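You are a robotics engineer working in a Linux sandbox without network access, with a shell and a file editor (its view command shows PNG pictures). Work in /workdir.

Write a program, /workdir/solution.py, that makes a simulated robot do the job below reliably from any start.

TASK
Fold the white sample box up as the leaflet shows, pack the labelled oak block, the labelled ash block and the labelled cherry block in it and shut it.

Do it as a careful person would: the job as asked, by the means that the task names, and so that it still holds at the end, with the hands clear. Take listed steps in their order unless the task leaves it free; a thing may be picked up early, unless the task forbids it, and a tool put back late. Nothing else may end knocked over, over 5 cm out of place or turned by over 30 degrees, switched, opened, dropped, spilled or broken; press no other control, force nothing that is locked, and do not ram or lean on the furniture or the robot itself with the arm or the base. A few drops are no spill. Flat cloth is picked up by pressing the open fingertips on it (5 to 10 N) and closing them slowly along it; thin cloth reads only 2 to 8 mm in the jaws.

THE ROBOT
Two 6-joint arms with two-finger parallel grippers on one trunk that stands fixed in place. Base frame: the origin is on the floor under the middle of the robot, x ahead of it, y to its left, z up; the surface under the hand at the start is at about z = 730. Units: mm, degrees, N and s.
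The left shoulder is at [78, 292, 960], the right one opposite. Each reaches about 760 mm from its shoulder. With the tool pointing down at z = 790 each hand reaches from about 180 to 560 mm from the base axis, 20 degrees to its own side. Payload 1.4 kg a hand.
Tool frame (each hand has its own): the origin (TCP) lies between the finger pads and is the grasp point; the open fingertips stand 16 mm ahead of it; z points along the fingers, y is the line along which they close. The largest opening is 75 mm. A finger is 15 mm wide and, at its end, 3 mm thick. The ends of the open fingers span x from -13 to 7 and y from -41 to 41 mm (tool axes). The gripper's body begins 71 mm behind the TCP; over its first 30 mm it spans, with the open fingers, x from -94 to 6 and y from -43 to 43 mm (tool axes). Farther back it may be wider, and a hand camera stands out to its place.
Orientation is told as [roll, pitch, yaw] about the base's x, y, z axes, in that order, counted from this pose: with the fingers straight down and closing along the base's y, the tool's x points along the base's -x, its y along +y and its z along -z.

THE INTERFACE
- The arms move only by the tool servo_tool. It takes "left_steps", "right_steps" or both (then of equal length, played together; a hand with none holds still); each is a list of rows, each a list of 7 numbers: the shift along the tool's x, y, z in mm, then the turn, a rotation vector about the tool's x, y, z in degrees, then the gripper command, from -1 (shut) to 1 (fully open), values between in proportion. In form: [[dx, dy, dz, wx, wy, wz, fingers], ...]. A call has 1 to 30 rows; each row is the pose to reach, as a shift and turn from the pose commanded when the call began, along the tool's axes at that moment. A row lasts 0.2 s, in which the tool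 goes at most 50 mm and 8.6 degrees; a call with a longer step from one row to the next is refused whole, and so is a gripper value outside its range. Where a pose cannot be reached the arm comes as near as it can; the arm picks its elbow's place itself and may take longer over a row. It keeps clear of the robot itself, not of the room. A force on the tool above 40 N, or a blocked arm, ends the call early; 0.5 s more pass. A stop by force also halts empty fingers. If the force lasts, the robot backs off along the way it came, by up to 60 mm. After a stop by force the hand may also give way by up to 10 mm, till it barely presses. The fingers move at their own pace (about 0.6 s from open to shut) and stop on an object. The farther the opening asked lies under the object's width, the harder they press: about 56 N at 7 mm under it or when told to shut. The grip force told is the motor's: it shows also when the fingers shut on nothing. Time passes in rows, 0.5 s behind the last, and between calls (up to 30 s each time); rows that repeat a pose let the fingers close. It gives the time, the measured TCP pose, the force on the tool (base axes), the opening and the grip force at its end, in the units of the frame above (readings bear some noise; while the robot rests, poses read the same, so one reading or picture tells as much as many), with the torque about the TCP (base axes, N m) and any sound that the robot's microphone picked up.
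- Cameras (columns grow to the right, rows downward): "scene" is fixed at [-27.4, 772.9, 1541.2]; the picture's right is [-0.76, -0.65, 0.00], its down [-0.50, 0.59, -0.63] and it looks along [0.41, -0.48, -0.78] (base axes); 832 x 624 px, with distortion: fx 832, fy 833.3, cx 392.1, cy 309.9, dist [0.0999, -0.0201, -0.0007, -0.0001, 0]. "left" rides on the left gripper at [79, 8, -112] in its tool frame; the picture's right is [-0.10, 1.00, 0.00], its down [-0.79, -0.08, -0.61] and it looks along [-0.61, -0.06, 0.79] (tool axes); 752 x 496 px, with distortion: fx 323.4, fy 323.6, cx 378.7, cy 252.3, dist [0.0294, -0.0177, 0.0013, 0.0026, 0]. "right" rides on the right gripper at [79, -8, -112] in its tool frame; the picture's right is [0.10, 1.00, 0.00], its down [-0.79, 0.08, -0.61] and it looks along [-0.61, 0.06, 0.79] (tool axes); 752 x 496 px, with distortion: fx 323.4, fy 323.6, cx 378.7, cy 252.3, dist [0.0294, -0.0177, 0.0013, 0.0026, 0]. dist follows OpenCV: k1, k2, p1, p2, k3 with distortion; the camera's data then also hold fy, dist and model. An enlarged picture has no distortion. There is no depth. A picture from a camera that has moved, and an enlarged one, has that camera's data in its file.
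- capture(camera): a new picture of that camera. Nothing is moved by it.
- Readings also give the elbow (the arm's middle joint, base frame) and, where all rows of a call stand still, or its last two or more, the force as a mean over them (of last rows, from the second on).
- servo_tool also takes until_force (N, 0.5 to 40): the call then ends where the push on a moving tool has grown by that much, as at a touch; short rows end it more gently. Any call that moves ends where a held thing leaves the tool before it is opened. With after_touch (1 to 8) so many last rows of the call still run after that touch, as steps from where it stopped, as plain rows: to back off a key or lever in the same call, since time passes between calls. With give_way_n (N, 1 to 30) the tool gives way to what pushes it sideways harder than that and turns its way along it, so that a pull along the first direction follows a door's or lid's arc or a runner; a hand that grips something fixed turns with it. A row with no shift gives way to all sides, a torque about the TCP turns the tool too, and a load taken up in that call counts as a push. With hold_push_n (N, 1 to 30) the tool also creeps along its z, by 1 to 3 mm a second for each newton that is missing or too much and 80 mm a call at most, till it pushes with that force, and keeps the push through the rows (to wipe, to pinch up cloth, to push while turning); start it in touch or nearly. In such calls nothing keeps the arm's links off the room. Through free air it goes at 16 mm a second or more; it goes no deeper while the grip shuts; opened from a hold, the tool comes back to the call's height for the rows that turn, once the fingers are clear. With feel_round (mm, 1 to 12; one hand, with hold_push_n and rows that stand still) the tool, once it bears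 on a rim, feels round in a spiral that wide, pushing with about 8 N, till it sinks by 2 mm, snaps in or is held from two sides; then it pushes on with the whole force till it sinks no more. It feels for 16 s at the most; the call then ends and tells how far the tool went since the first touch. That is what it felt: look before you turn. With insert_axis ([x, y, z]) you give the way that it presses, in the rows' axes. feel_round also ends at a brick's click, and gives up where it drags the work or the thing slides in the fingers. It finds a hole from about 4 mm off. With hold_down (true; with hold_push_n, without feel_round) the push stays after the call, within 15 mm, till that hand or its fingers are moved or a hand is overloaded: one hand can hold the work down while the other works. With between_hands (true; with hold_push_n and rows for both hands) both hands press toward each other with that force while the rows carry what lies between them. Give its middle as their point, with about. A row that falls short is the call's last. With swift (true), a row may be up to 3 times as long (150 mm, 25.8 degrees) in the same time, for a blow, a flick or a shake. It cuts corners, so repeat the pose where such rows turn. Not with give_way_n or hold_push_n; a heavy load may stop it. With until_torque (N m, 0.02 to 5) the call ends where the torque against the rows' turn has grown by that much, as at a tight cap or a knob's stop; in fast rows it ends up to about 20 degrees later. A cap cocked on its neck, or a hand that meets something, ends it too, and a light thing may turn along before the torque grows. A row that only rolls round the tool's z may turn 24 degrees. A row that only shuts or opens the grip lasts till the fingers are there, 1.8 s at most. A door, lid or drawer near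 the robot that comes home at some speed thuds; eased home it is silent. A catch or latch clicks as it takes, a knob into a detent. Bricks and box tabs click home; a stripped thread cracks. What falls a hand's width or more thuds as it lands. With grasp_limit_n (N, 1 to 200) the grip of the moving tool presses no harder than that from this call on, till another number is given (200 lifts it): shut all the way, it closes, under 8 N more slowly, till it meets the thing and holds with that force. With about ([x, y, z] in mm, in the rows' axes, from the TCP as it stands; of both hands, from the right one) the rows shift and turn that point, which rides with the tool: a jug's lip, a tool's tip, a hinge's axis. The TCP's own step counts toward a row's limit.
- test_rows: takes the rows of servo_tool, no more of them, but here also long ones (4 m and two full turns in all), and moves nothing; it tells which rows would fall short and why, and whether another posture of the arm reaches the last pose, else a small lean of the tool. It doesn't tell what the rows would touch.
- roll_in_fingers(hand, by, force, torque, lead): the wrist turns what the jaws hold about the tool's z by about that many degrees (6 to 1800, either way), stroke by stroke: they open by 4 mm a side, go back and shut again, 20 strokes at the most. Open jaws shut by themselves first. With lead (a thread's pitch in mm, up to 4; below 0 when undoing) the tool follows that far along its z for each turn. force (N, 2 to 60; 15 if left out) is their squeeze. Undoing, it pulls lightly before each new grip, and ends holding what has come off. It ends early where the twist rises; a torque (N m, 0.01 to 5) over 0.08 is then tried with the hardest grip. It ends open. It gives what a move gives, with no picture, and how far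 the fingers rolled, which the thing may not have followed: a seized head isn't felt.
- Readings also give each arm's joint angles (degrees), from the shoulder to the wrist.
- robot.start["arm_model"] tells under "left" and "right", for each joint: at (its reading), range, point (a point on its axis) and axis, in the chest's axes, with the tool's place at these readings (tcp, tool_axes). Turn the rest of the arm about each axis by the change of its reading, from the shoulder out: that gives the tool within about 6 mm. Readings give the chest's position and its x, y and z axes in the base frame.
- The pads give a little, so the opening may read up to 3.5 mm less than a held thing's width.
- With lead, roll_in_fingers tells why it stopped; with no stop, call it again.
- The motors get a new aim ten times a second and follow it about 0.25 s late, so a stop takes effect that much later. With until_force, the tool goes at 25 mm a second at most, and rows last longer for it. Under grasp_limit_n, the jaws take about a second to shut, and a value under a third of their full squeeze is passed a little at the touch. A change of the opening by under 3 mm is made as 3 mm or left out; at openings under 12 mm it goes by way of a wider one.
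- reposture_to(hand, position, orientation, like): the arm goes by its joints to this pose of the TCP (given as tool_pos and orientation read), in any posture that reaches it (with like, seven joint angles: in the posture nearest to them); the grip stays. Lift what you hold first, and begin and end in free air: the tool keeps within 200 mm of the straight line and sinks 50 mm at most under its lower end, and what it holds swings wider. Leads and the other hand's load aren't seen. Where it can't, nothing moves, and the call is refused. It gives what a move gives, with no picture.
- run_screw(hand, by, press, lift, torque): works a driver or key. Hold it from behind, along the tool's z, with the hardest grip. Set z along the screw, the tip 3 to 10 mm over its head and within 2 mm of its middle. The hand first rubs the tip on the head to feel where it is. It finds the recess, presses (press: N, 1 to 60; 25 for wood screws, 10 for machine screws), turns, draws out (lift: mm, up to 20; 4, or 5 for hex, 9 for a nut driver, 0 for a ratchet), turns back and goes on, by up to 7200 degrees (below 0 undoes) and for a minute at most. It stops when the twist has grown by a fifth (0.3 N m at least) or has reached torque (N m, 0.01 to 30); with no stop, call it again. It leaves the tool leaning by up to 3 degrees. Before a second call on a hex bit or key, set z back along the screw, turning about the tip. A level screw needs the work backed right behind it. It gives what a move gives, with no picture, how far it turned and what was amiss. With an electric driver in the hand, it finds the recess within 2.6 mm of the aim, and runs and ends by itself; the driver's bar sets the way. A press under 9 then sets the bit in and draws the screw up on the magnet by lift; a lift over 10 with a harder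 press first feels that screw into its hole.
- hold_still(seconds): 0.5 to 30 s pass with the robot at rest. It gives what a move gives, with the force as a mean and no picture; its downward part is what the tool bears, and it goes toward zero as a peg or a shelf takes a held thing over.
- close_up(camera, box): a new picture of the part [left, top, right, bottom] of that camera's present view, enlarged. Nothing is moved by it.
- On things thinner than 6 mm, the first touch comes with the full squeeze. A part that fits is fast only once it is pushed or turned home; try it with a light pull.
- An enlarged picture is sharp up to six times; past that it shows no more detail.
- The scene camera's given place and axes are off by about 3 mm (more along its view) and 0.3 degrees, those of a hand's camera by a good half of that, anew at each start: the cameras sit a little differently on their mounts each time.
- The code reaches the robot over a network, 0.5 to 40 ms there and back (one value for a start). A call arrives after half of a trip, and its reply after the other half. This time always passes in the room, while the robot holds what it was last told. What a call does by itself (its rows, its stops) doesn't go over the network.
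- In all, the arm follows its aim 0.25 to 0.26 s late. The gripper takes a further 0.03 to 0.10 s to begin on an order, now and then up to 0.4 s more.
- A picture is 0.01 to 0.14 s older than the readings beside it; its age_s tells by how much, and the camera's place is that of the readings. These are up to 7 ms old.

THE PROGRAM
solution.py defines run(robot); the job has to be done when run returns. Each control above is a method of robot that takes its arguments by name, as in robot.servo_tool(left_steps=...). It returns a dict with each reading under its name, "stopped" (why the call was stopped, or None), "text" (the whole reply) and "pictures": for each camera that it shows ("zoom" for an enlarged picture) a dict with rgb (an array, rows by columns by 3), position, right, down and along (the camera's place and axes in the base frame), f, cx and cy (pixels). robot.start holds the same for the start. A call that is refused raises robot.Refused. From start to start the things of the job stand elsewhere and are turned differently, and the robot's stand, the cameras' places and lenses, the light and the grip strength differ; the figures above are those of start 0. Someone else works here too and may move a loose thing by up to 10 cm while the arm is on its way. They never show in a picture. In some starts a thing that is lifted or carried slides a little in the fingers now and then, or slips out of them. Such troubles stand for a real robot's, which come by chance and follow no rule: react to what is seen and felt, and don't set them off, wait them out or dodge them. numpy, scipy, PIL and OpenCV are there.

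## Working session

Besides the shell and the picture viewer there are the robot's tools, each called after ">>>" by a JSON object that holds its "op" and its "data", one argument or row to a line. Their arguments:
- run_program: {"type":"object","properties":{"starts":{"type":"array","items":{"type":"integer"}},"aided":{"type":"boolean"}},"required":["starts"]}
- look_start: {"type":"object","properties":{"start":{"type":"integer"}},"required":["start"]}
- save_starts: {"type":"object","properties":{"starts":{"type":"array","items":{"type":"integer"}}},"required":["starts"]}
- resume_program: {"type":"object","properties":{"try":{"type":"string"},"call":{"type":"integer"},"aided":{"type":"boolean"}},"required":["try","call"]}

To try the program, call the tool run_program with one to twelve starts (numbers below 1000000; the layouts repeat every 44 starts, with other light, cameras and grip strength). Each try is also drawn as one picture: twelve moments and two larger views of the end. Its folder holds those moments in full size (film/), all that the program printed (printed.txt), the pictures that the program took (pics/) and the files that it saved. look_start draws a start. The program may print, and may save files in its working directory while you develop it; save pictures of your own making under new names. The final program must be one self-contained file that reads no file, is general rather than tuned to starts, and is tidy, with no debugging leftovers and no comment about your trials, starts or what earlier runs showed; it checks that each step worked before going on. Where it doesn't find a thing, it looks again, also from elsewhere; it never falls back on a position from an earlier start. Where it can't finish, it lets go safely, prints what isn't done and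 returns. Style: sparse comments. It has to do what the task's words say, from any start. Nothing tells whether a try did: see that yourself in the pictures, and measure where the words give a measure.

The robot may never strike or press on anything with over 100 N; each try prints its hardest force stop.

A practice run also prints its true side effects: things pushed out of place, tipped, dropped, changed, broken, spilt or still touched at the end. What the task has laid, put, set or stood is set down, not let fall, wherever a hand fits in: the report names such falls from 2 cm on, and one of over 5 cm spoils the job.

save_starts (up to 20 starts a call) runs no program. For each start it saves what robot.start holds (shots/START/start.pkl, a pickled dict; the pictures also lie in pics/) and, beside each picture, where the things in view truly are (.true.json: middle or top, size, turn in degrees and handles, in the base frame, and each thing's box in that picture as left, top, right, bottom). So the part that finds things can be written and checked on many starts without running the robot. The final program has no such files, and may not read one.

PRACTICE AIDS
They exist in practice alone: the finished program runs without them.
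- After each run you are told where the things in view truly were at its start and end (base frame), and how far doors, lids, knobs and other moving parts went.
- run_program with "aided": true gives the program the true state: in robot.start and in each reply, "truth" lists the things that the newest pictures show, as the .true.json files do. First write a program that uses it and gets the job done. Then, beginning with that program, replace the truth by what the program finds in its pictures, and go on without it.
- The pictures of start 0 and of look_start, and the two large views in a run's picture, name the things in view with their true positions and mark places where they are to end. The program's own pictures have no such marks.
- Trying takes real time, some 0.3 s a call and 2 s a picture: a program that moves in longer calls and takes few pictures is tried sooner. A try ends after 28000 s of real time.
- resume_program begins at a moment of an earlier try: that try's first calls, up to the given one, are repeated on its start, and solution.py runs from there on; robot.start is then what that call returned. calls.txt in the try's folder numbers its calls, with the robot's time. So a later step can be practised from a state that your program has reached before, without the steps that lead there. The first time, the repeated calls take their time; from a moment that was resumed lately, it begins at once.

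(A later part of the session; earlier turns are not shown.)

```bash
cd /workdir && cat src/place.py
```

```text
# ---------------------------------------------------------------- placing and holding the box

Choice = namedtuple('Choice', 'score work holds')
HOLD_WIDTH, LONGEST_LEAD = 30.0, 102.0


class Work:
    """One way for one hand to do a job on the box. Its aims are in box axes."""
    cost = 0.0

    def __init__(self, cell, arm, *manner):
        self.cell, self.arm, self.fix, self.key = cell, arm, np.eye(4), (type(self), arm, *manner)

    def strain(self, spots):
        """What it costs to have the box held at these spots."""
        return 0.0

    def perform(self, hold=None):
        """Runs the work; with a hold, the other hand presses the box down meanwhile."""
        cell, holder = self.cell, Work(self.cell, self.cell.other(self.arm))
        if hold is None:
            self.come()
            return self.run()
        bring_both(cell, self.arm, moved(cell.box, self.outline()[0]), moved(cell.box, lifted(hold, 25)))
        glance(cell, holder.arm)
        holder.stand(hold, -hold.force[2])
        self.sight()
        self.arm.brace = holder.arm, moved(cell.box, pressing(hold, -hold.force[2]))
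        self.run()
        self.arm.brace = None
        holder.step_off(hold, 30)

    def go(self, *aims, **options):
        self.arm.move(*[moved(self.cell.box @ self.fix, aim) for aim in aims], **options)

    def row(self, aim):
        self.arm.opening = aim.opening
        return self.arm.row(moved(self.cell.box @ self.fix, aim))

    def follow(self, *aims):
        self.arm.follow([moved(self.cell.box @ self.fix, aim) for aim in aims], step=8)

    def come(self):
        bring(self.cell, self.arm, *[moved(self.cell.box, aim) for aim in self.outline()])
        glance(self.cell, self.arm)

    def sight(self):
        """Corrects this hand's aims by what its camera sees while the other hand has the box."""
        box = self.cell.box
        with suppress(Trouble):
            glance(self.cell, self.arm)
        self.fix, self.cell.box = inv(box) @ self.cell.box, box

    def blame(self):
        """What it costs that this way, or ways like it, have failed."""
        return sum(6 * count * np.mean([a == b for a, b in zip(key, self.key)]) ** 3
                   for key, count in self.cell.failures.items() if key[:2] == self.key[:2])

    def stand(self, aim, press, sideways=NONE):
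        self.go(lifted(aim, 8), step=15, ease=True)
        self.arm.settle()
        self.go(lifted(aim, 0), *(pressing(aim, n) for n in (2, 4, 8) if n < press), pressing(aim, press, sideways), step=3)

    def touch(self, aim, press=7.0):
        """Stands on the aim and takes its height from what is felt."""
        self.stand(aim, press)
        error = self.where(aim.at)[2] - apply(pressing(aim, press).pose, aim.at)[2]
        self.fix = T(p=UP * np.clip(error, -5, 5)) @ self.fix
        note('   touch', round(error, 1))  #D

    def step_off(self, aim, height):
        self.go(pressing(aim, 3), lifted(aim, 4), lifted(aim, height), step=15)

    def where(self, at):
        return apply(inv(self.cell.box @ self.fix) @ self.arm.pose(), at)


def footholds(spots, opening, leans=(-15, 0, 15, 25, 35, 42)):
    return [Aim(placed((*spot, CARD), leaning(heading, lean), sole(lean)), NONE, sole(lean), opening)
            for spot in spots for heading in range(-180, 180, 15) for lean in leans]


def capped(margin):
    return np.minimum(margin, 25) + 0.05 * margin


class Holds:
    """The aims at which the other hand may press on the box while the work is at these points of its outline."""

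    def __init__(self, aims, press, during=slice(None), card=None):
        self.aims, self.press, self.during, self.card = aims, press, during, card
        self.stack = stacked([pressing(aim, 1.0) for aim in aims])
        self.spots = np.array([apply(aim.pose, aim.at) for aim in aims])

    def reachable(self, cell, box, arm):
        aims = moved(box, self.stack._replace(force=self.stack.force * self.press))
        near = np.flatnonzero(arm.kin.inverse(aims.pose)[1] > 0)
        aims = Aim(*(column[near] for column in aims))
        press = self.press * np.minimum(1, LONGEST_LEAD / loaded(cell, arm, aims)[2])
        margin, led, _ = loaded(cell, arm, aims._replace(force=aims.force * press[:, None] / self.press))
        cost = 5 * np.arccos(-aims.pose[:, 2, 2].clip(-1, 1)) + 0.5 * (self.press - press)
        good = np.flatnonzero(margin > 0)
        return near[good], margin[good], cost[good], press[good], balls(arm, aims.pose[good], aims.opening[good]), led[good]

    def best(self, reachable, work, own, ahead, card, ceiling, floor):
        index, margin, cost, press, centres, led = reachable
        best, own, ahead = (floor, None), own[self.during], ahead[self.during]
        if not len(index):
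            return best
        margin = np.minimum(margin, between(centres, own) - 8)
        cost = cost + (work.strain(self.spots[index]) if self.card is None else 0)
        for i in np.argsort(cost - capped(margin))[:60]:
            if min(ceiling, capped(margin[i]) - cost[i]) <= best[0]:
                break
            m = min(margin[i], 2 * apart(centres[i:i + 1], card)[0],
                    between(np.array([led[i], centres[i]]), np.r_[own, ahead]).min() - 4)
            if min(ceiling, capped(m) - cost[i]) > best[0]:
                best = min(ceiling, capped(m) - cost[i]), self.aims[index[i]]._replace(force=-UP * press[i])
        return best


def standing_on(spots, press):
    return Holds(footholds(spots, HOLD_WIDTH), press)


class Job:
    """The ways of doing one job, and what the other hand has to do meanwhile."""

    def __init__(self, cell, works, moving=(), sweep=(), *holds):
        self.cell, self.works, self.holds = cell, works, holds
        self.outlines = {arm: stacked([aim for work in works if work.arm is arm for aim in work.outline()])
                         for arm in {work.arm for work in works}}
        self.still = card_points(cell.angles, [name for name in PANELS if name not in moving])
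        self.swept = np.concatenate([self.still] + [card_points({**cell.angles, **angles}, moving) for angles in sweep])

    def rate_works(self, box):
        rated = []
        for arm, outline in self.outlines.items():
            works = [work for work in self.works if work.arm is arm]
            aims = moved(box, outline)
            margin, led, lead = loaded(self.cell, arm, aims)
            centres = balls(arm, aims.pose, aims.opening)
            margin = np.minimum(margin, (125 - lead) / 2).reshape(len(works), -1).min(1)
            for work, m, own, ahead in zip(works, margin, np.split(centres, len(works)), np.split(led, len(works))):
                if m > 0:
                    m = min(m, 3 * apart(own, apply(box, self.still)).min() + 10)
                rated.append((capped(m) - work.cost - work.blame(), work, own, ahead))
        return sorted(rated, key=lambda item: -item[0])

    def rate(self, box, only=None):
        best, reachable = Choice(-99.0, None, ()), {}
        for score, work, own, ahead in self.rate_works(box)[:16]:
            if score <= best.score or only not in (None, work):
                continue
            other, chosen = self.cell.other(work.arm), []
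            for holds in self.holds:
                if (holds, other) not in reachable:
                    reachable[holds, other] = holds.reachable(self.cell, box, other)
                card = apply(box, self.swept if holds.card is None else holds.card)
                score, hold = holds.best(reachable[holds, other], work, own, ahead, card, score, best.score)
                if hold is None:
                    break
                chosen.append(hold)
            else:
                best = Choice(score, work, chosen)
        return best


class Both:
    """A job that is to be done where the next one has room too."""

    def __init__(self, first, second):
        self.first, self.second = first, second

    def rate(self, box):
        choice = self.first.rate(box)
        return choice if choice.score < -10 else choice._replace(score=min(choice.score, self.second.rate(box).score))


def fits(cell, box, points):
    """By how much the box at that place clears the leaflet and the board, and stays on the table."""
    points = apply(box, points)
    margins = [outside(apply(inv(frame), points), low, high).min() for frame, low, high in cell.obstacles.values()]
    return min(margins + [apply(box, (0, 50, 0))[0] - cell.table_edge - 50])


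def better_place(cell, job, least):
    """The nearest place for the box where the job has room to spare."""
    points = card_points(cell.angles, above=-9)[:-1:3]
    here = vec(*cell.box[:2, 3], yaw_of(cell.box))
    yaws = range(-36, 37, 9) if standing(cell) else here[2:]
    grid = np.array([(x, y, yaw) for x in range(330, 520, 15) for y in range(0, 300, 25) for yaw in yaws], float)
    grid = grid[np.argsort(np.linalg.norm((grid - here) * (1, 0.6, 2.2), axis=1))]
    best, tried = (least, None), []
    for place in grid:
        box = flat_pose(*place)
        margin = fits(cell, box, points)
        if margin < 12 or any(np.abs((place - p) / (16, 26, 10)).max() < 1 and s < -25 for p, s in tried):
            continue
        if min(fits(cell, blend(cell.box, box, share), points) for share in (0.33, 0.67)) < min(6, fits(cell, cell.box, points) - 3):
            continue
        score = job.rate(box).score
        tried.append((place, score))
        score = min(score, 1.3 * margin)
        if score > best[0]:
            best = (score, box)
        if best[1] is not None and best[0] > 21 - len(tried) / 12 or len(tried) > 200:
            break
    note('   searched', len(tried), round(best[0]), best[1] is not None and (best[1][:2, 3], round(yaw_of(best[1]))))  #D
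    return best[1]


def standing(cell):
    return [name for name in ('side+', 'side-') if cell.angles[name] > 50]


def best_on_way(cell, job, goal):
    """Of the job's ways, the one with most room while the box goes to the goal."""
    scores = {}
    for share in (0, 0.5, 1):
        for score, work, *_ in job.rate_works(blend(cell.box, goal, share)):
            scores[work] = min(score, scores.get(work, 99))
    return max(scores.items(), key=lambda item: item[1])


class Wall(Work):
    """Grasps a side wall from above, and leaves it as upright as it will stay."""

    def __init__(self, cell, arm, name, along, flip, lean):
        super().__init__(cell, arm, along, flip, lean)
        self.name, self.side, self.cost = name, np.sign(PANELS[name][1][0]), abs(lean) / 8 + abs(along) / 20
        self.grasp = placed((self.side * 96.5, along, 26 if cell.locked else 19), leaning(90 * flip, lean), sole(lean))

    @classmethod
    def ways(cls, cell, name, leans):
        return [cls(cell, arm, name, along, flip, lean)
                for arm in cell.arms.values() for along in (-35, 0, 35) for flip in (1, -1) for lean in leans]

    def aim(self, angle=90.0, opening=1.0):
        return Aim(about(vec(self.side * 96.5, 0, 1.5), (0, self.side * (90 - angle), 0)) @ self.grasp, NONE, NONE, opening)

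    def astride(self, height):
        splay = 47 * cos(self.cell.angles[self.name])
        opening = abs(splay) + (28 if self.cell.locked else 36)
        return moved(T(p=(self.side * splay / 2, 0, height)), self.aim(90, opening))

    def outline(self):
        return [self.astride(55), self.astride(0)]

    def take(self):
        self.go(self.astride(36), self.astride(0), step=15, ease=True)
        self.go(self.aim(90, 14), hold=1, grasp_limit_n=200)
        self.arm.grip(0.0, grasp_limit_n=45)
        told(self, 'wall')  #D
        if self.arm.read('opening') > 8:
            raise Trouble('the jaws have not closed on the wall')

    def leave(self):
        angle = 90 if self.cell.locked else 96
        self.go(self.aim(angle), hold=1)
        self.go(self.aim(angle, 28), hold=1)
        self.go(lifted(self.aim(90, 28), 60), step=15)

    def run(self):
        self.take()
        self.leave()


def carry(cell, goal):
    """Takes the box by a standing side and slides it to the goal, or as far toward it as a hand can."""
    jobs = [Job(cell, Wall.ways(cell, name, (-30, -15, 0, 15, 30)), family(name)) for name in standing(cell)]
    for share in (1.0, 0.6, 0.3):
        end = blend(cell.box, goal, share)
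        wall, score = max((best_on_way(cell, job, end) for job in jobs), key=lambda option: option[1])
        if score > 2:
            break
    else:
        return slide(cell, goal)
    note('  carry', wall.arm.hand, wall.name, wall.key[2:], round(score), share)  #D
    park(cell, cell.other(wall.arm))
    wall.come()
    wall.take()
    cell.box = end
    wall.go(wall.aim(), step=15, turn=4, ease=True)
    wall.arm.settle()
    wall.leave()


class Slide(Work):
    """Shifts the box under two fingertips, which can't turn it."""
    PRESS = 8.0

    def __init__(self, cell, arm, hold):
        super().__init__(cell, arm)
        self.hold, self.cost = hold, 20 + 20 * hold.pose[2, 2]

    def outline(self):
        return [lifted(self.hold, 30), pressing(self.hold, self.PRESS)]


def slide(cell, goal):
    way = goal[:3, 3] - cell.box[:3, 3]
    end, holds = T(p=1.15 * way) @ cell.box, footholds([(0, 0), (0, 40), (0, -30)], 70, (0, 15, 25, 35))
    hand, score = best_on_way(cell, Job(cell, [Slide(cell, arm, hold) for arm in cell.arms.values() for hold in holds]), end)
    note('  slide', hand.arm.hand, round(score))  #D
    if score < -3:
        raise Trouble('the box is out of reach')
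    park(cell, cell.other(hand.arm))
    hand.come()
    hand.stand(hand.hold, hand.PRESS)
    cell.box = end
    hand.go(pressing(hand.hold, hand.PRESS, 2.8 * way / max(np.linalg.norm(way), 6) @ end[:3, :3]), step=12, hold=1)
    hand.step_off(hand.hold, 60)
    cell.box = T(p=-0.15 * way) @ end


def let_go(cell):
    for arm in cell.arms.values():
        arm.brace, arm.laden = None, False
    for arm in sorted(cell.arms.values(), key=lambda arm: np.linalg.norm(arm.force)):
        if apply(arm.pose(), TIP)[2] < TABLE + 60 or apart(balls(arm, arm.pose()[None], arm.opening), cell.card()) < 5:
            with suppress(Trouble):
                arm.move(Aim(arm.pose()))
            with suppress(Trouble):
                arm.grip(75.0, hold=1, grasp_limit_n=200)
            with suppress(Trouble):
                retreat(cell, arm, 70)


def attempt(cell, action, *worked):
    """Whether the action ran through; lets go if not, and looks at what has come of it."""
    try:
        action()
        through = True
    except Trouble as trouble:
        note('TROUBLE', trouble); peek(cell)  #D
        let_go(cell)
        through = False
    check(cell, *worked)
    return through


def arrange(cell, job, least=8.0):
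    """How to do the job; the box is slid elsewhere first if the arms have too little room."""
    for _ in range(5):
        choice = job.rate(cell.box)
        goal = None if choice.score >= least else better_place(cell, job, choice.score + 3)
        if goal is None:
            break
        attempt(cell, lambda: (carry if standing(cell) else slide)(cell, goal), *standing(cell))
        least -= 1.5
    else:
        choice = job.rate(cell.box)
    if choice.score < -4 - 6 * cell.failures.total():
        raise Trouble('the arms have no room at the box')
    cell.chosen = choice.work.key
    tell(cell, choice)  #D
    return choice


def perform(cell, job, worked, least=4.0):
    checkpoint(cell)  #D
    _, work, holds = arrange(cell, job, least)
    return attempt(cell, lambda: work.perform(*holds), *worked)
```

```bash
cd /workdir && cat src/core.py src/model.py
```

```text
"""Folds the sample box, packs the three blocks in it and shuts it."""
import re
from collections import Counter, namedtuple
from contextlib import suppress
from itertools import product

import cv2
import numpy as np
from scipy.ndimage import map_coordinates
from scipy.spatial.distance import cdist
from scipy.spatial.transform import Rotation

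TABLE = 730.0
UP = np.array([0.0, 0.0, 1.0])
NONE = np.zeros(3)


class Trouble(Exception):
    """A step that could not be done."""


class NoWay(Trouble):
    """No clear way was found."""


# ---------------------------------------------------------------- geometry

def vec(*values):
    return np.array(values, float)


def unit(v):
    return np.asarray(v, float) / np.linalg.norm(v)


def rv(degrees):
    return cv2.Rodrigues(np.radians(np.asarray(degrees, float)))[0]


def turn_of(R):
    w = vec(R[2, 1] - R[1, 2], R[0, 2] - R[2, 0], R[1, 0] - R[0, 1]) / 2
    sine, cosine = np.linalg.norm(w), (np.trace(R) - 1) / 2
    if cosine < -0.99:
        return np.degrees(cv2.Rodrigues(np.ascontiguousarray(R))[0].ravel())
    return np.degrees(w * (np.arctan2(sine, cosine) / sine if sine > 1e-9 else 1.0))


def T(R=np.eye(3), p=NONE):
    M = np.eye(4)
    M[:3, :3] = R
    M[:3, 3] = p
    return M


def inv(M):
    return T(M[:3, :3].T, -M[:3, :3].T @ M[:3, 3])


def apply(M, points):
    return np.asarray(points, float) @ M[:3, :3].T + M[:3, 3]


def about(point, degrees):
    R = rv(degrees)
    return T(R, point - R @ point)


def squared(R):
    U, _, V = np.linalg.svd(R)
    return U @ V


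def blend(A, B, share):
    R = A[:3, :3] @ rv(turn_of(A[:3, :3].T @ B[:3, :3]) * share)
    return T(R, A[:3, 3] + (B[:3, 3] - A[:3, 3]) * share)


def gap(A, B):
    return np.linalg.norm(B[:3, 3] - A[:3, 3]), np.linalg.norm(turn_of(A[:3, :3].T @ B[:3, :3]))


def flat_pose(x, y, yaw, z=TABLE):
    return T(rv([0, 0, yaw]), [x, y, z])


def yaw_of(M):
    return np.degrees(np.arctan2(M[1, 0], M[0, 0]))


def wrap(angle, period=360.0):
    return (angle + period / 2) % period - period / 2


def cos(degrees):
    return np.cos(np.radians(degrees))


def sin(degrees):
    return np.sin(np.radians(degrees))


# ---------------------------------------------------------------- the arms

DOWN = np.diag([-1.0, 1.0, -1.0])
TIP = vec(1.5, 0, 16)
JOINTS = [0, 1, 3, 4, 5, 6]
STIFFNESS = np.radians([80, 80, 80, 10, 10, 10])  # N m per degree
FRICTION = vec(0.25, 1.0, 0.6, 0.5, 0.48, 0.42)  # degrees of lag
GIVE = 0.16  # mm per N that the readings don't show

# A pose of the tool, the force it is to exert at the tool point `at`, and its opening.
Aim = namedtuple('Aim', 'pose force at opening', defaults=(NONE, TIP, None))


def stacked(aims):
    return Aim(*(np.array(column, float) for column in zip(*aims)))


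def moved(frame, aim):
    return aim._replace(pose=frame @ aim.pose, force=aim.force @ frame[:3, :3].T)


def lifted(aim, height):
    return aim._replace(pose=T(p=UP * height) @ aim.pose, force=NONE)


def pressing(aim, press, sideways=NONE):
    return aim._replace(pose=T(p=-UP * GIVE * press) @ aim.pose, force=sideways - press * UP)


def placed(point, R, at=TIP):
    return T(R, np.asarray(point, float) - R @ at)


def leaning(heading, lean):
    """Fingers level with each other, pointing down and by `lean` toward the heading."""
    return rv([0, 0, heading]) @ rv([0, -lean, 0]) @ DOWN


def sole(lean):
    return vec(1.5 + 5.5 * np.clip(lean / 5, -1, 1), 0, 16)


class Kinematics:
    def __init__(self, model, chest):
        self.axes = np.array([unit(a) for a in np.array(model['axis'])[JOINTS]])
        self.points = p = np.array(model['point'])[JOINTS] + chest
        self.zero = np.array(model['at'])[JOINTS]
        self.limits = np.array(model['range'], float)[JOINTS]
        self.tool = T(squared(np.array(model['tool_axes']).T), np.array(model['tcp']) + chest)
        wrist = p[5] + self.axes[5] * ((p[4] - p[5]) @ self.axes[5])
        self.wrist = apply(inv(self.tool), wrist)
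        self.lengths = np.linalg.norm([p[2] - p[1], p[3] - p[2], wrist - p[3]], axis=1)
        self.neck = np.linalg.norm((p[1] - p[0])[:2])
        shapes = self.shape(self.pose(self.zero + np.eye(7, 6, -1)))[0]
        self.signs = np.sign(np.diag(shapes[1:] - shapes[0]))
        self.origin = self.zero - self.signs * shapes[0]

    def chain(self, q):
        """The tool's pose, and each joint's axis and a point on it; q may hold many postures."""
        M, axes, points = np.broadcast_to(np.eye(4), q.shape[:-1] + (4, 4)), [], []
        for axis, point, angle in zip(self.axes, self.points, (q - self.zero).T):
            axes.append(M[..., :3, :3] @ axis)
            points.append(M[..., :3, :3] @ point + M[..., :3, 3])
            K = np.zeros((4, 4))
            K[:3] = np.c_[np.cross(np.eye(3), axis), np.cross(point, axis)]
            M = M @ (np.eye(4) + np.multiply.outer(sin(angle), K) + np.multiply.outer(1 - cos(angle), K @ K))
        return M @ self.tool, np.stack(axes, -2), np.stack(points, -2)

    def pose(self, q):
        return self.chain(q)[0]

    def torques(self, q, force, at):
        M, axes, points = self.chain(q)
        point = (M[..., :3, :3] @ at[..., None])[..., 0] + M[..., :3, 3]
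        return (np.cross(axes, point[..., None, :] - points) * force[..., None, :]).sum(-1) / 1000

    def shape(self, poses):
        """For many poses at once: the links' angles, the reach left, and shoulder, elbow and wrist points."""
        upper, fore, hand = self.lengths
        x, z = poses[:, :3, 0], poses[:, :3, 2]
        wrist = poses[:, :3, :3] @ self.wrist + poses[:, :3, 3]
        heading = np.arctan2(*(wrist - self.points[0])[:, 1::-1].T)
        out = np.c_[np.cos(heading), np.sin(heading), 0 * heading]

        def ray(rise):
            return out * np.cos(rise)[:, None] + UP * np.sin(rise)[:, None]
        shoulder = vec(*self.points[0][:2], self.points[1][2]) + self.neck * out
        pitch = np.arctan2((z * out).sum(1), -z[:, 2]) - np.pi / 2
        knuckle = wrist - hand * ray(pitch)
        d = knuckle - shoulder
        span = np.linalg.norm(d, axis=1)
        rise = np.arctan2(d[:, 2], (d * out).sum(1)) + np.arccos(
            np.clip((upper ** 2 + span ** 2 - fore ** 2) / (2 * upper * span), -1, 1))
        bend = np.arccos(np.clip((span ** 2 - upper ** 2 - fore ** 2) / (2 * upper * fore), -1, 1))
        across = ray(pitch + np.pi / 2)
        sway = np.arcsin(np.clip((z * np.cross(UP, out)).sum(1), -1, 1))
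        roll = np.arctan2((np.cross(x, across) * z).sum(1), -(x * across).sum(1))
        angles = np.degrees(np.c_[heading, rise, bend, rise - bend - pitch, sway, roll])
        return angles, upper + fore - span, (shoulder, shoulder + upper * ray(rise), knuckle, wrist, across)

    def inverse(self, poses):
        """Joint angles for each pose, and the degrees left to the nearest limit."""
        angles, reach, _ = self.shape(poses)
        q = self.origin + self.signs * angles
        slack = np.minimum(q - self.limits[:, 0], self.limits[:, 1] - q).min(1)
        return q, np.minimum(slack, reach / 2 - 1)


class Arm:
    """Plans in true coordinates and makes up for joint offsets, friction and softness."""

    def __init__(self, cell, hand):
        start = cell.robot.start
        self.cell, self.hand = cell, hand
        self.kin = Kinematics(start['arm_model'][hand], vec(0, 0, round(start['chest position'][2])))
        self.offset, self.bias, self.lag = np.zeros(6), vec(0, 0, -0.3, 0, 0, 0), FRICTION.copy()
        self.opening, self.adrift, self.laden = self.read('opening'), False, False
        self.rest, self.brace = vec(-15, -5, 95, 70, 90, 0), None
        self.mount = inv(self.kin.pose(self.joints())) @ camera_pose(start['pictures'][hand])
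        self.restart()

    def read(self, name):
        return self.cell.reply[f'{self.hand}_{name}']

    def joints(self):
        return np.array(self.read('joint angles'))[JOINTS]

    def read_pose(self):
        roll, pitch, yaw = self.read('orientation')
        return T(rv([0, 0, yaw]) @ rv([0, pitch, 0]) @ rv([roll, 0, 0]) @ DOWN, self.read('tool_pos'))

    def restart(self):
        self.sent, self.q = self.read_pose(), self.joints()
        self.side, self.torque, self.force = np.zeros(6), np.zeros(6), NONE

    def pose(self):
        return self.kin.pose(self.joints() + self.offset)

    def goal(self):
        return self.kin.pose(self.q + self.offset)

    def command(self, q, torque):
        self.side = np.clip(self.side + (q - self.q) / 0.05, -1, 1)
        self.q, self.torque = q, torque
        row = {self: (self.kin.pose(q + self.bias + self.lag * self.side + torque / STIFFNESS), self.opening)}
        if self.brace:
            arm, hold = self.brace
            row.update(arm.command(arm.q, arm.kin.torques(arm.q, hold.force - self.force * (0.5, 0.5, 0), hold.at)))
        return row

    def solve(self, pose):
        (q,), (slack,) = self.kin.inverse(pose[None])
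        if slack < -4:
            raise Trouble('a pose is out of the %s arm\'s reach' % self.hand)
        return q - self.offset

    def row(self, aim):
        q, self.force = self.solve(aim.pose), aim.force
        return self.command(q, self.kin.torques(q, aim.force, aim.at))

    def move(self, *aims, step=30.0, turn=6.0, hold=0, ease=False, **options):
        """Goes through the aims in straight lines."""
        rows = []
        for aim in aims:
            self.solve(aim.pose)
        for aim in aims:
            A, B, torque, force = self.goal() @ T(p=aim.at), aim.pose @ T(p=aim.at), self.torque, self.force
            change = np.abs(self.kin.torques(self.q, aim.force, aim.at) - torque).max()
            count = int(np.ceil(max(*np.divide(gap(A, B), (step, turn)), change / 0.7, 1.0) - 0.01))
            self.opening = self.opening if aim.opening is None else aim.opening
            shares = np.arange(1, count + 1) / count
            if ease and aim is aims[-1]:
                shares = np.r_[shares[:-1], 1 - vec(0.45, 0.15, 0.03, 0) / count]
            for share in shares:
                q = self.kin.inverse((blend(A, B, share) @ T(p=-aim.at))[None])[0][0] - self.offset
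                self.force = force + share * (aim.force - force)
                rows.append(self.command(q, torque + share * (self.kin.torques(q, aim.force, aim.at) - torque)))
        self.send(rows + rows[-1:] * hold, **options)

    def follow(self, aims, limit=8.0, gain=0.7, **options):
        """Goes from aim to aim against a load, adding what force it takes to stay on the way."""
        extra = NONE
        for aim in aims:
            self.move(aim._replace(force=aim.force + extra), **options)
            levers = self.kin.torques(self.q, np.eye(3), aim.at)
            give = levers / STIFFNESS @ levers.T * np.radians(1000) + GIVE * np.eye(3)
            extra = extra + gain * np.linalg.solve(give, apply(aim.pose, aim.at) - apply(self.pose(), aim.at))
            extra = extra * min(1, limit / np.linalg.norm(extra))

    def swing(self, *stops, pace=7.0):
        rows = []
        for q in stops:
            start = self.q
            count = int(np.ceil(max(np.abs((q - start) / [0.8, 0.8, 1, 1, 1, 1.2]).max() / pace, 1)))
            rows += [self.command(start + (q - start) * (i + 1) / count, np.zeros(6)) for i in range(count)]
        self.send(rows, grasp_limit_n=200)

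    def grip(self, opening, hold=0, **options):
        self.opening = opening
        self.send([self.command(self.q, self.torque)] * (1 + hold), **options)

    def settle(self, within=1.5):
        """In free air, corrects what the readings say is left of the way."""
        for _ in range(2):
            shift, turn = gap(self.pose() @ T(p=TIP), self.goal() @ T(p=TIP))
            if shift < within and turn < 0.4 * within:
                return
            error = np.clip(self.q - self.joints(), -1.2, 1.2)
            before = self.bias + self.lag * self.side
            self.side = np.where(np.abs(error) > 0.25, np.sign(error), self.side)
            self.bias = np.clip(self.bias + 0.5 * error, -1.2, 1.2)
            after = self.bias + self.lag * self.side
            self.send([{self: (self.kin.pose(self.q + before + (after - before) * share), self.opening)}
                       for share in (0.55, 0.8, 0.93, 1.0)])

    def send(self, rows, **options):
        """Each row tells the pose to command and the opening, for this arm and for one that braces it."""
        arms, again = list(rows[0]), 0
        while rows:
            steps, last = [], {arm: arm.sent for arm in arms}
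            for row in rows:
                count = int(max(max(np.divide(gap(last[arm], row[arm][0]), (49.0, 8.4))) for arm in arms)) + 1
                steps += [{arm: (blend(last[arm], row[arm][0], (i + 1) / count), row[arm][1]) for arm in arms}
                          for i in range(count)]
                last = {arm: row[arm][0] for arm in arms}
            tables, rows = {}, steps[30:]
            for arm in arms:
                back, table = inv(arm.sent), tables.setdefault(arm.hand + '_steps', [])
                for arm.sent, opening in (step[arm] for step in steps[:30]):
                    D = back @ arm.sent
                    table.append([float(x) for x in (*D[:3, 3], *turn_of(D[:3, :3]), np.clip(opening / 37.5 - 1, -1, 1))])
            reply = self.cell.order('servo_tool', **tables, **options)
            short = [float(mm) + 4 * float(degrees)
                     for mm, degrees in re.findall(r'short by ([\d.]+) mm and ([\d.]+) degrees', reply['text'])]
            for arm in arms:
                arm.adrift |= bool(short or reply['stopped'])
            # A pad that merely comes off the card stops the call too.
            parted = re.search(r'row (\d+).*left the tool', reply['stopped'] or '')
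            if parted and not self.laden and again < 4:
                rows, again = steps[max(int(parted.group(1)) - 2, 0):], again + 1
                for arm in arms:
                    arm.sent = arm.read_pose()
            elif reply['stopped'] or max(short, default=0) > 12 or 'would meet' in reply['text']:
                for arm in arms:
                    arm.restart()
                raise Trouble('the %s arm was stopped' % self.hand)

    def anchor(self):
        """In free air after a stop: commands a known pose, from which the rows count again."""
        R = self.sent[:3, :3] @ DOWN
        angles = np.degrees([np.arctan2(R[2, 1], R[2, 2]), -np.arcsin(R[2, 0]), np.arctan2(R[1, 0], R[0, 0])])
        with suppress(self.cell.robot.Refused):
            self.cell.order('reposture_to', hand=self.hand, position=self.sent[:3, 3].tolist(), orientation=angles.tolist(),
                            like=list(self.read('joint angles')))
            self.adrift = False

# ---------------------------------------------------------------- the blank
# Box axes: u across the box, v from its front toward the lid, w up from the table.

CARD = 3.0


def mirrored(points):
    return points + [(-u, v) for u, v in points[::-1]]


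def make_panels():
    """name: (parent, point on the crease, crease axis, outline, outline edges that are creases)"""
    panels = {
        'base': (None, None, None, mirrored([(96.5, -86.5), (96.5, 86.5)]), range(4)),
        'front': ('base', (0, -86.5), (-1, 0), mirrored([(97.5, -134.7), (97.5, -86.5)]), (1, 3)),
        'top': ('front', (0, -134.7), (-1, 0), mirrored([(93.2, -141.4), (93.2, -134.7)]), (1, 3)),
        'inner': ('top', (0, -141.4), (-1, 0),
                  mirrored([(35.0, -186.0), (37.0, -189.2), (68.2, -189.2), (70.2, -186.0), (90.3, -186.0),
                            (93.0, -141.4)]), (5,)),
        'back': ('base', (0, 86.5), (1, 0), mirrored([(96.2, 86.5), (96.2, 134.7)]), (1, 3)),
        'lid': ('back', (0, 134.7), (1, 0), mirrored([(92.2, 134.7), (92.2, 297.2)]), range(4)),
        'tuck': ('lid', (0, 297.2), (1, 0), mirrored([(86.7, 297.2), (75.3, 336.3)]), (3,)),
    }
    for tag, s in (('+', 1), ('-', -1)):
        def half(points):
            return [(s * u, v) for u, v in points]
        panels['side' + tag] = ('base', (s * 96.5, 0), (0, -s),
                                half([(96.5, -83.2), (143.5, -83.2), (143.5, 83.2), (96.5, 83.2)]), (0, 2, 3))
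        panels['front ear' + tag] = ('side' + tag, (0, -83.2), (-1, 0),
                                     half([(99.6, -83.2), (99.6, -142.2), (131.8, -142.2), (141.8, -122.0),
                                           (141.8, -83.2)]), (4,))
        panels['back ear' + tag] = ('side' + tag, (0, 83.2), (1, 0),
                                    half([(99.6, 83.2), (99.6, 138.3), (132.0, 138.3), (141.8, 118.3),
                                          (141.8, 83.2)]), (4,))
        panels['wing' + tag] = ('lid', (s * 92.2, 0), (0, -s),
                                half([(92.2, 140.7), (99.5, 142.0), (107.0, 147.3), (115.3, 156.5),
                                      (123.5, 169.3), (131.7, 185.3), (131.7, 274.5), (92.2, 290.2)]), (7,))
    return panels


PANELS = make_panels()
CREASES = [name for name in PANELS if name != 'base']
SLOTS = [[(s * 34.4, -77.2), (s * 70.8, -77.2), (s * 70.8, -81.7), (s * 34.4, -81.7)] for s in (1, -1)]


def family(name):
    return [name] + [kin for child in CREASES if PANELS[child][0] == name for kin in family(child)]


def panel_frames(angles):
    """For each panel, the motion that takes its place in the flat blank to its folded place."""
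    frames = {'base': np.eye(4)}
    for name in CREASES:
        parent, point, axis = PANELS[name][:3]
        p = np.array([*point, CARD / 2])
        R = rv(np.array([*axis, 0.0]) * angles.get(name, 0.0))
        frames[name] = frames[parent] @ T(R, p - R @ p)
    return frames


def face_samples(spacing=12.0):
    samples = {}
    for name, panel in PANELS.items():
        outline = np.array(panel[3], np.float32)
        low, high = outline.min(0), outline.max(0)
        u, v = (np.linspace(a, b, int((b - a) / spacing) + 2) for a, b in zip(low, high))
        samples[name] = np.array([(x, y, CARD / 2) for x in u for y in v
                                  if cv2.pointPolygonTest(outline, (float(x), float(y)), True) > -2])
    return samples


FACE_POINTS = face_samples()


def card_points(angles, names=PANELS, above=8.0):
    """Points of the panels that stand up from the table, in box axes."""
    frames = panel_frames(angles)
    points = np.concatenate([apply(frames[name], FACE_POINTS[name]) for name in names])
    return np.r_[points[points[:, 2] > above], [(0, 0, -500)]]
```

```bash
cd /workdir && cat src/pack.py src/lid.py src/main.py
```

```text
# ---------------------------------------------------------------- packing

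PLACES = (53.0, -53.0, 0.0)


def block_grasp(flip, lean, along=0.0):
    """The tool's pose in the block's axes: jaws across it, leaning along it."""
    return placed((along, 0, -2), leaning(90 - 90 * flip, flip * lean), sole(flip * lean))


def place_of(u):
    return flat_pose(u, 2, 90, CARD + BLOCK[2] / 2)


class Put(Work):
    """Stands for setting the blocks down in the box."""

    def __init__(self, cell, arm, flip, lean):
        super().__init__(cell, arm, flip, lean)
        self.grasp = block_grasp(flip, lean)

    def outline(self):
        return [lifted(Aim(place_of(u) @ self.grasp, opening=46.0), height) for u in PLACES[:2] for height in (40, 75)]


def ferry(start, end, count=7):
    """Level poses from above one place of a block to above another."""
    turn, heights = wrap(yaw_of(end) - yaw_of(start)), np.linspace(start[2, 3] + 55, end[2, 3] + 72, count)
    return [flat_pose(*(start[:2, 3] + (end[:2, 3] - start[:2, 3]) * share), yaw_of(start) + turn * share, max(height, TABLE + 84))
            for share, height in zip(np.linspace(0, 1, count), heights)]


def plan_ferry(cell, arm, block, goal):
    """The best way to take the block to the goal: its room, the block's poses on the way, and the grasp."""
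    options, card = [], cell.card()
    for start in (block.pose, block.pose @ flat_pose(0, 0, 180, 0)):
        way = np.array([start, *ferry(start, goal), goal])
        for flip, lean, along in product((1, -1), range(-48, 49, 12), (0, -25, 25)):
            grasp = block_grasp(flip, lean, along)
            poses = way @ grasp
            margin = room(cell, arm, poses, 60.0, ignored='board').min()
            if margin > 0:
                margin = min(margin, 2 * apart(balls(arm, poses, 46.0), card).min() + 20)
            options.append((capped(margin) - abs(lean) / 5 - abs(along) / 4, way, grasp))
    return max(options, key=lambda option: option[0])


def sight_block(cell, arm, block):
    """Where the block lies as seen from the hand that hovers over it."""
    cell.wait()
    seen = blocks_in(cell, cell.look(arm.hand), block.pose[:3, 3], 90)
    label = apply(block.pose, (LABEL_PLACE, 0, 0))
    for other in seen:
        if np.linalg.norm(apply(other.pose, (LABEL_PLACE, 0, 0)) - label) < 22:
            turn = wrap(yaw_of(other.pose) - yaw_of(block.pose), 180)
            if abs(turn) < 8:
                return T(p=apply(other.pose, (LABEL_PLACE, 0, 0)) - label) @ about(label, UP * turn)
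    raise Trouble('a block has moved')


def set_down(arm, aim):
    arm.move(lifted(aim, 8), step=15, ease=True)
    arm.settle()
    arm.move(pressing(aim, 4), step=3, hold=1)
    arm.laden, loose = False, aim._replace(opening=arm.read('opening') + 8)
    arm.move(loose, hold=2)
    arm.move(lifted(loose, 75), step=12)


def holding(arm):
    return abs(arm.read('opening') - BLOCK[1]) < 5


def pack_block(cell, arm, block, way, grasp):
    pick = Aim(way[0] @ grasp, opening=66.0)
    bring(cell, arm, lifted(pick, 70), *[Aim(pose @ grasp, opening=66.0) for pose in way])
    pick = moved(sight_block(cell, arm, block), pick)
    arm.move(lifted(pick, 22), ease=True)
    arm.settle()
    arm.move(pick, pressing(lifted(pick, -7), 5), step=6, hold=1)
    error = apply(arm.pose(), TIP)[2] - apply(arm.goal(), TIP)[2]
    pick = lifted(pick, np.clip(error, -4, 6))
    arm.move(pick, step=3)
    arm.grip(0.0, hold=2, grasp_limit_n=40)
    note('   held', arm.read('opening'), arm.read('grasp_force'), 'touch %.1f' % error)  #D
    if not holding(arm):
        raise Trouble('the block is not in the jaws')
    pick, arm.laden = pick._replace(opening=0.0), True
    *over, put = [Aim(pose @ grasp, opening=0.0) for pose in way[1:]]
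    try:
        arm.move(lifted(pick, 20), *over, ease=True)
        arm.settle()
        peek(cell, arm.hand)  #D
        if not holding(arm):
            raise Trouble('the block has slipped out')
        set_down(arm, put)
    except Trouble:
        if arm.laden and holding(arm):
            arm.move(Aim(raised(arm.pose(), 85)), over[0])
            set_down(arm, pick)
        raise


def drag_block(cell, arm, block, others):
    """Draws a block that lies too far to be grasped nearer, under two fingertips."""
    board, here = cell.obstacles['board'][0], block.pose[:3, 3]
    shoulder, ways = arm.kin.points[0] * (1, 1, 0) + here * UP, []
    for way in (70 * board[:3, 1], -70 * board[:3, 1], 45 * unit(shoulder - here)):
        free = all(np.abs(apply(inv(other.pose), here + way))[1] > 50 for other in others)
        ways.append((np.linalg.norm(here + way - shoulder) + 100 * (not free), way))
    way, options = min(ways, key=lambda option: option[0])[1], []
    for heading, lean, opening in product(range(-180, 180, 10), range(0, 66, 8), (50.0, 16.0)):
        aim = Aim(placed(here + UP * BLOCK[2] / 2, leaning(heading, lean), sole(lean)), NONE, sole(lean), opening)
        if abs(aim.pose[:3, 1] @ block.pose[:3, 1]) * opening < 24:
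            poses = np.array([T(p=shift) @ aim.pose for shift in (35 * UP, NONE, way, way + 35 * UP)])
            options.append((capped(room(cell, arm, poses, opening, ignored='board').min()) - lean / 6 + opening / 10, aim))
    aim = max(options, key=lambda option: option[0])[1]
    bring(cell, arm, lifted(aim, 35))
    aim = moved(sight_block(cell, arm, block), aim)
    arm.move(lifted(aim, 8), step=15, ease=True)
    arm.settle()
    end = moved(T(p=way), aim)
    arm.move(pressing(aim, 2), pressing(aim, 5), step=3)
    arm.move(pressing(end, 5, 2.5 * unit(way)), step=10, hold=1)
    arm.move(pressing(end, 2), lifted(end, 35), step=10)


def take_stock(cell):
    """The blocks in the box and those elsewhere; looks farther afield till all are found."""
    box, board = cell.box[:3, 3], cell.obstacles['board'][0][:3, 3]
    left, right = cell.arms.values()
    blocks, earlier = [], []
    for arm, spot, radius in [(right, box, 90), (right, board, 130), (left, box, 90), (right, (box + board) / 2, 130),
                              (right, board, 200), (right, box, 90), (left, apply(cell.box, (0, 150, 0)), 200)]:
        other = cell.other(arm)
        if apart(bulk(other), spot + np.outer((50, 150, 250), UP)) < 110:
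            park(cell, other)
        blocks = distinct(blocks + scout(cell, arm, spot + 20 * UP, earlier[2:], radius))
        earlier.append(arm.q)
        if len(blocks) >= len(BLOCKS):
            break
    inside = [np.abs(apply(inv(cell.box), block.pose[:3, 3])[:2]).max() < 75 for block in blocks]
    return [b for b, x in zip(blocks, inside) if x], [b for b, x in zip(blocks, inside) if not x]


def free_place(cell, packed):
    """Where across the box the next block goes: in the middle of the widest gap, or at its outer end."""
    spans = sorted((u.min(), u.max()) for block in packed
                   for u in [apply(inv(cell.box) @ block.pose, [(x, y, 0) for x in (-55, 55) for y in (-21, 21)])[:, 0]])
    ends = [-85.0, *np.ravel(spans), 85.0]
    low, high = max(zip(ends[::2], ends[1::2]), key=lambda pair: pair[1] - pair[0])
    return PLACES[0] if high == 85 and low < 24 else PLACES[1] if low == -85 and high > -24 else (low + high) / 2, high - low


def pack(cell):
    arm = cell.arms['right']
    packing = Job(cell, [Put(cell, arm, flip, lean) for flip in (1, -1) for lean in (12, 24)])
    cell.failures.clear()
    arrange(cell, Both(packing, Shutting(cell)), 4.0)
    for _ in range(12):
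        checkpoint(cell)  #D
        packed, loose = take_stock(cell)
        if len(packed) >= len(BLOCKS):
            return
        if not loose:
            continue
        u, width = free_place(cell, packed)
        if width < BLOCK[1] + 8:
            block = max(packed, key=lambda block: abs(wrap(yaw_of(inv(cell.box) @ block.pose) - 90, 180))
                        + np.abs(apply(inv(cell.box), block.pose[:3, 3])[0] - PLACES).min())
            loose, (u, width) = [block], free_place(cell, [other for other in packed if other is not block])
        loose.sort(key=lambda block: list(BLOCKS).index(block.name))
        plans = [(block, *plan_ferry(cell, arm, block, cell.box @ place_of(u))) for block in loose]
        block, score, way, grasp = max(plans, key=lambda plan: min(plan[1], 2))
        note('pack', len(packed), len(loose), block.name, round(score), 'u %.0f' % u, grasp[:3, 2], grasp[:3, 3])  #D
        if score > -6:
            attempt(cell, lambda: pack_block(cell, arm, block, way, grasp))
        else:
            attempt(cell, lambda: drag_block(cell, arm, block, [other for other in loose if other is not block]))
    raise Trouble('%d of the blocks are in the box' % len(packed))

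# ---------------------------------------------------------------- the lid

def lid_angles(slope):
    back = min(90.0, max(0.6 * slope, slope - 13))
    return {'back': back, 'lid': slope - back}


def lid_frame(slope):
    """From axes on the lid's outer face (u, away from its hinge, inward) to box axes."""
    return panel_frames(lid_angles(slope))['lid'] @ T(p=(0, 134.7, 0))


def lid_slope(cell):
    return cell.angles['back'] + cell.angles['lid']


def front_holds(cell, slope, during=slice(None)):
    grasps = [Aim(placed((u, -83.2, 42), leaning(heading, lean), NONE), NONE, NONE, 28.0)
              for u in (-55, 0, 55) for heading in (0, 180) for lean in (-45, -30, -15, 0, 15, 30, 45)]
    return Holds(grasps, 5.0, during, card_points({**cell.angles, **lid_angles(slope)}, family('back')))


class LidWork(Work):
    """While the lid goes up, the other hand grasps the front wall, or the box would tip."""

    def perform(self, hold):
        cell = self.cell
        self.holder, self.hold = Work(cell, cell.other(self.arm)), hold
        bring_both(cell, self.arm, moved(cell.box, self.outline()[0]), moved(cell.box, lifted(hold, 45)))
        glance(cell, self.holder.arm)
        self.holder.go(lifted(hold, 25), lifted(hold, 0), step=15, ease=True)
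        self.holder.arm.grip(0.0, grasp_limit_n=40)
        self.holder.go(pressing(hold, 5)._replace(opening=0.0), hold=2)
        self.sight()
        self.run()

    def free_front(self):
        self.holder.go(lifted(self.hold, 0)._replace(opening=0.0))
        self.holder.go(lifted(self.hold, 0), hold=1)
        self.holder.go(lifted(self.hold, 32), moved(T(p=vec(0, -90, 0)), lifted(self.hold, 40)))


class Lift(LidWork):
    """Takes the lid up by a wing, which turns between the pads, till it stays ajar."""

    def __init__(self, cell, arm, side, splay):
        super().__init__(cell, arm, side, splay)
        self.side, self.splay, self.cost = side, splay, abs(20 - splay) / 5

    def grasped(self, slope, opening=0.0):
        lid = lid_frame(slope)
        wing = lid @ T(rv((0, self.side * self.splay, 0)), (self.side * 92.2, 95, 1.5))
        R = wing[:3, :3] @ rv((-0.75 * slope - 6, 0, 0)) @ leaning(-90, 0)
        return Aim(placed(apply(wing, (0, 0, 30)), R, NONE), NONE, NONE, opening)

    def outline(self):
        start = self.grasped(max(0, lid_slope(self.cell)), 68)
        return [start._replace(pose=backed(start.pose, 45)), start, self.grasped(45), self.grasped(90)]

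    def run(self):
        start = max(0, lid_slope(self.cell))
        self.arm.settle()
        self.go(self.grasped(start, 68), step=12, ease=True)
        self.arm.grip(0.0, hold=1, grasp_limit_n=30)
        self.arm.grip(0.0, hold=3, grasp_limit_n=14)
        told(self, 'wing')  #D
        if self.arm.read('opening') < 1.2:
            raise Trouble('the wing is not in the jaws')
        self.go(*map(self.grasped, np.linspace(start, 90, 19)[1:]), hold=12)
        told(self, 'up', 'scene')  #D
        loose = self.grasped(45, 40)
        self.go(*map(self.grasped, (78, 66, 55, 45)), loose, loose, loose._replace(pose=backed(loose.pose, 60)))
        self.free_front()


class Poke(Work):
    """Lays the straight sides of both fingers on the other wing, one at its crease, and folds it in."""
    WIDTH = 22.0

    def __init__(self, cell, arm, side, lean):
        super().__init__(cell, arm, side, lean)
        self.side, self.lean = side, lean

    def beside(self, slope, off=0.0, squeeze=0.0):
        lid = lid_frame(slope)
        R = rv(lid[:3, 1] * self.side * -16) @ rv((self.lean * (slope / 150) ** 2, 0, 0)) @ leaning(90 - 90 * self.side, 0)
        at = vec(7, np.sign(R[:, 1] @ lid[:3, 2]) * self.WIDTH / 2, 16)
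        tip = apply(lid, (self.side * (85.5 + off), 98, 29))
        return Aim(placed(tip, R, at), vec(-self.side * squeeze, 0, 0), at, self.WIDTH)

    def outline(self):
        return [self.beside(124, 45), self.beside(150, 25), self.beside(124, 0, 8), self.beside(150, 0, 8)]


class Push(LidWork):
    """The inner fingertip pushes the lid over from behind; the outer pad is there to fold a wing in."""
    WIDTH, TILT = 74.0, 22.0

    def __init__(self, cell, arm, side, lean):
        super().__init__(cell, arm, side, lean)
        self.side, self.lean, self.poke = side, lean, None

    def behind(self, slope, off=34.0, squeeze=0.0, push=1.3, gap=0.0):
        lid = lid_frame(slope)
        along, inward = lid[:3, 1], lid[:3, 2]
        lean = np.interp(slope, (40, 110), (-24, self.lean))
        R = rv(along * self.side * np.interp(slope, (70, 120), (0, -self.TILT))) @ rv((lean, 0, 0)) @ leaning(90, 0)
        at = vec(7, -self.side * np.sign(R[0, 1]) * self.WIDTH / 2, 16)
        corner = apply(lid, (self.side * (14 + off), 163.5, 0))
        depth = np.interp(slope, (20, 120), (40, 52))
        tip = corner + depth * (R[:, 2] if slope < 90 + lean else -along) + vec(0, gap, 0)
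        return Aim(placed(tip, R, at), push * inward - vec(self.side * squeeze, 0, 0), at, self.WIDTH)

    def first_slope(self):
        return float(np.clip(lid_slope(self.cell) - 10, 18, 100))

    def outline(self):
        first = self.first_slope()
        start = self.behind(first, gap=22, push=0)
        return [lifted(start, 60), start, *(self.behind(max(first, slope)) for slope in (60, 95, 124)),
                self.behind(180, 26, push=5), self.behind(124, 0, 8, 0), self.behind(150, 0, 8, 0)]

    def together(self, *steps):
        """Both hands go through (slope, this hand's distance, the other's distance, squeeze) in step."""
        self.arm.send([{**self.row(self.behind(slope, own, squeeze)), **self.poke.row(self.poke.beside(slope, other, squeeze))}
                       for slope, own, other, squeeze in steps])

    def run(self):
        cell, poke, first = self.cell, self.poke, self.first_slope()
        self.go(self.behind(first, gap=22, push=0), step=12)
        self.go(*[self.behind(slope, push=min(1.3, slope / 40)) for slope in np.arange(124, first, -4.8)[::-1]], step=25)
        told(self, '124', 'scene')  #D
        self.free_front()
        cell.angles.update(lid_angles(124))
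        poke.arm.opening = poke.WIDTH
        travel(cell, poke.arm, cell.box @ poke.outline()[0].pose)
        poke.arm.settle()
        poke.go(poke.beside(124, 30), step=8)
        self.together(*[(124, max(0, 34 - 5 * i), max(0, 30 - 4.4 * i), np.clip(1.3 * (i - 2), 0, 8)) for i in range(1, 13)])
        told(self, 'squeezed', 'scene')  #D
        self.together(*[(slope, 0, 0, 8) for slope in range(126, 155, 2)])
        told(self, '154', 'scene')  #D
        self.together(*[(154, off, off, squeeze) for off, squeeze in ((0, 6), (2, 4), (5, 2), (10, 0), (16, 0), (22, 0), (26, 0))])
        told(self, 'loose', 'scene')  #D
        poke.go(moved(T(p=vec(0, -90, 30)), poke.beside(154, 45)))
        self.go(*[self.behind(slope, 26, 0, 4) for slope in np.linspace(156, 180, 10)], step=15)
        self.go(self.behind(180, 26, 0, 12), hold=15)
        told(self, 'pressed', 'scene')  #D
        self.go(*[lifted(self.behind(180, 26), height) for height in (4, 20, 70)], step=5)


class Shutting:
    """One hand pushes the lid over and folds the near wing in, the other folds the far wing in."""

    def __init__(self, cell):
        left, right = cell.arms.values()
        self.cell, self.pokes = cell, [Poke(cell, right, 1, lean) for lean in (30, 45, 58, 70)]
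        self.pushes = Job(cell, [Push(cell, left, -1, lean) for lean in (-36, -24, -12, 0)], family('back'), [],
                          front_holds(cell, 124, slice(5)))
        self.outlines = [stacked(poke.outline()) for poke in self.pokes]

    def rate(self, box):
        options = []
        pokes = [(poke, *loaded(self.cell, poke.arm, moved(box, outline))) for poke, outline in zip(self.pokes, self.outlines)]
        for score, push, _, ahead in self.pushes.rate_works(box):
            for poke, margin, led, _ in pokes:
                clear = min(margin.min(), *(between(ahead[[i]], led[[i]])[0] for i in (-2, -1)))
                options.append((min(score, capped(clear)), push, poke))
        score, push, poke = max(options, key=lambda option: option[0])
        push.poke = poke
        choice = Choice(score, push, ()) if score < -10 else self.pushes.rate(box, only=push)
        return choice._replace(score=min(score, choice.score))


def blocks_in_sight(cell):
    return scout(cell, cell.arms['right'], cell.box[:3, 3] + 20 * UP, radius=90)


def shut(cell):
    left, moving = cell.arms['left'], family('back')
    cell.failures.clear()
    for _ in range(6):
        if lid_slope(cell) < 20:
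            lifting = Job(cell, [Lift(cell, left, side, splay) for side in (1, -1) for splay in (8, 16, 24)], moving,
                          [lid_angles(slope) for slope in (45, 90)], front_holds(cell, 90))
            perform(cell, lifting, ['back', 'lid'], 2.0)
        else:
            perform(cell, Shutting(cell), ['back', 'lid', 'wing+', 'wing-'], 2.0)
            cell.wait(8)
            check(cell, 'back', 'lid')
            if lid_slope(cell) > 175 and not blocks_in_sight(cell):
                return
        cell.failures[cell.chosen] += 1
    raise Trouble('the lid stays ajar')

# ---------------------------------------------------------------- the job

STEPS = [('finding the things', survey), ('folding the sides up', fold_sides), ('folding the ears in', fold_ears),
         ('raising the front wall', raise_front), ('locking the front wall', roll_front),
         ("folding the lid's flaps", fold_lid_flaps), ('packing the blocks', pack), ('shutting the lid', shut)]


def run(robot):
    cell, steps = Cell(robot), list(STEPS)  #F
    cell, steps = begin(robot, list(STEPS))  #D
    try:
        while steps:
            stage(cell, steps)  #D
            steps[0][1](cell)
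            steps.pop(0)
        print('The box is folded, packed and shut.')
    except (Trouble, robot.Refused) as trouble:
        print('Not done: %s (%s).' % (', '.join(name for name, _ in steps), trouble))
        let_go(cell)
    for arm in cell.arms.values():
        with suppress(Trouble):
            park(cell, arm)
    finish(cell)  #D
```

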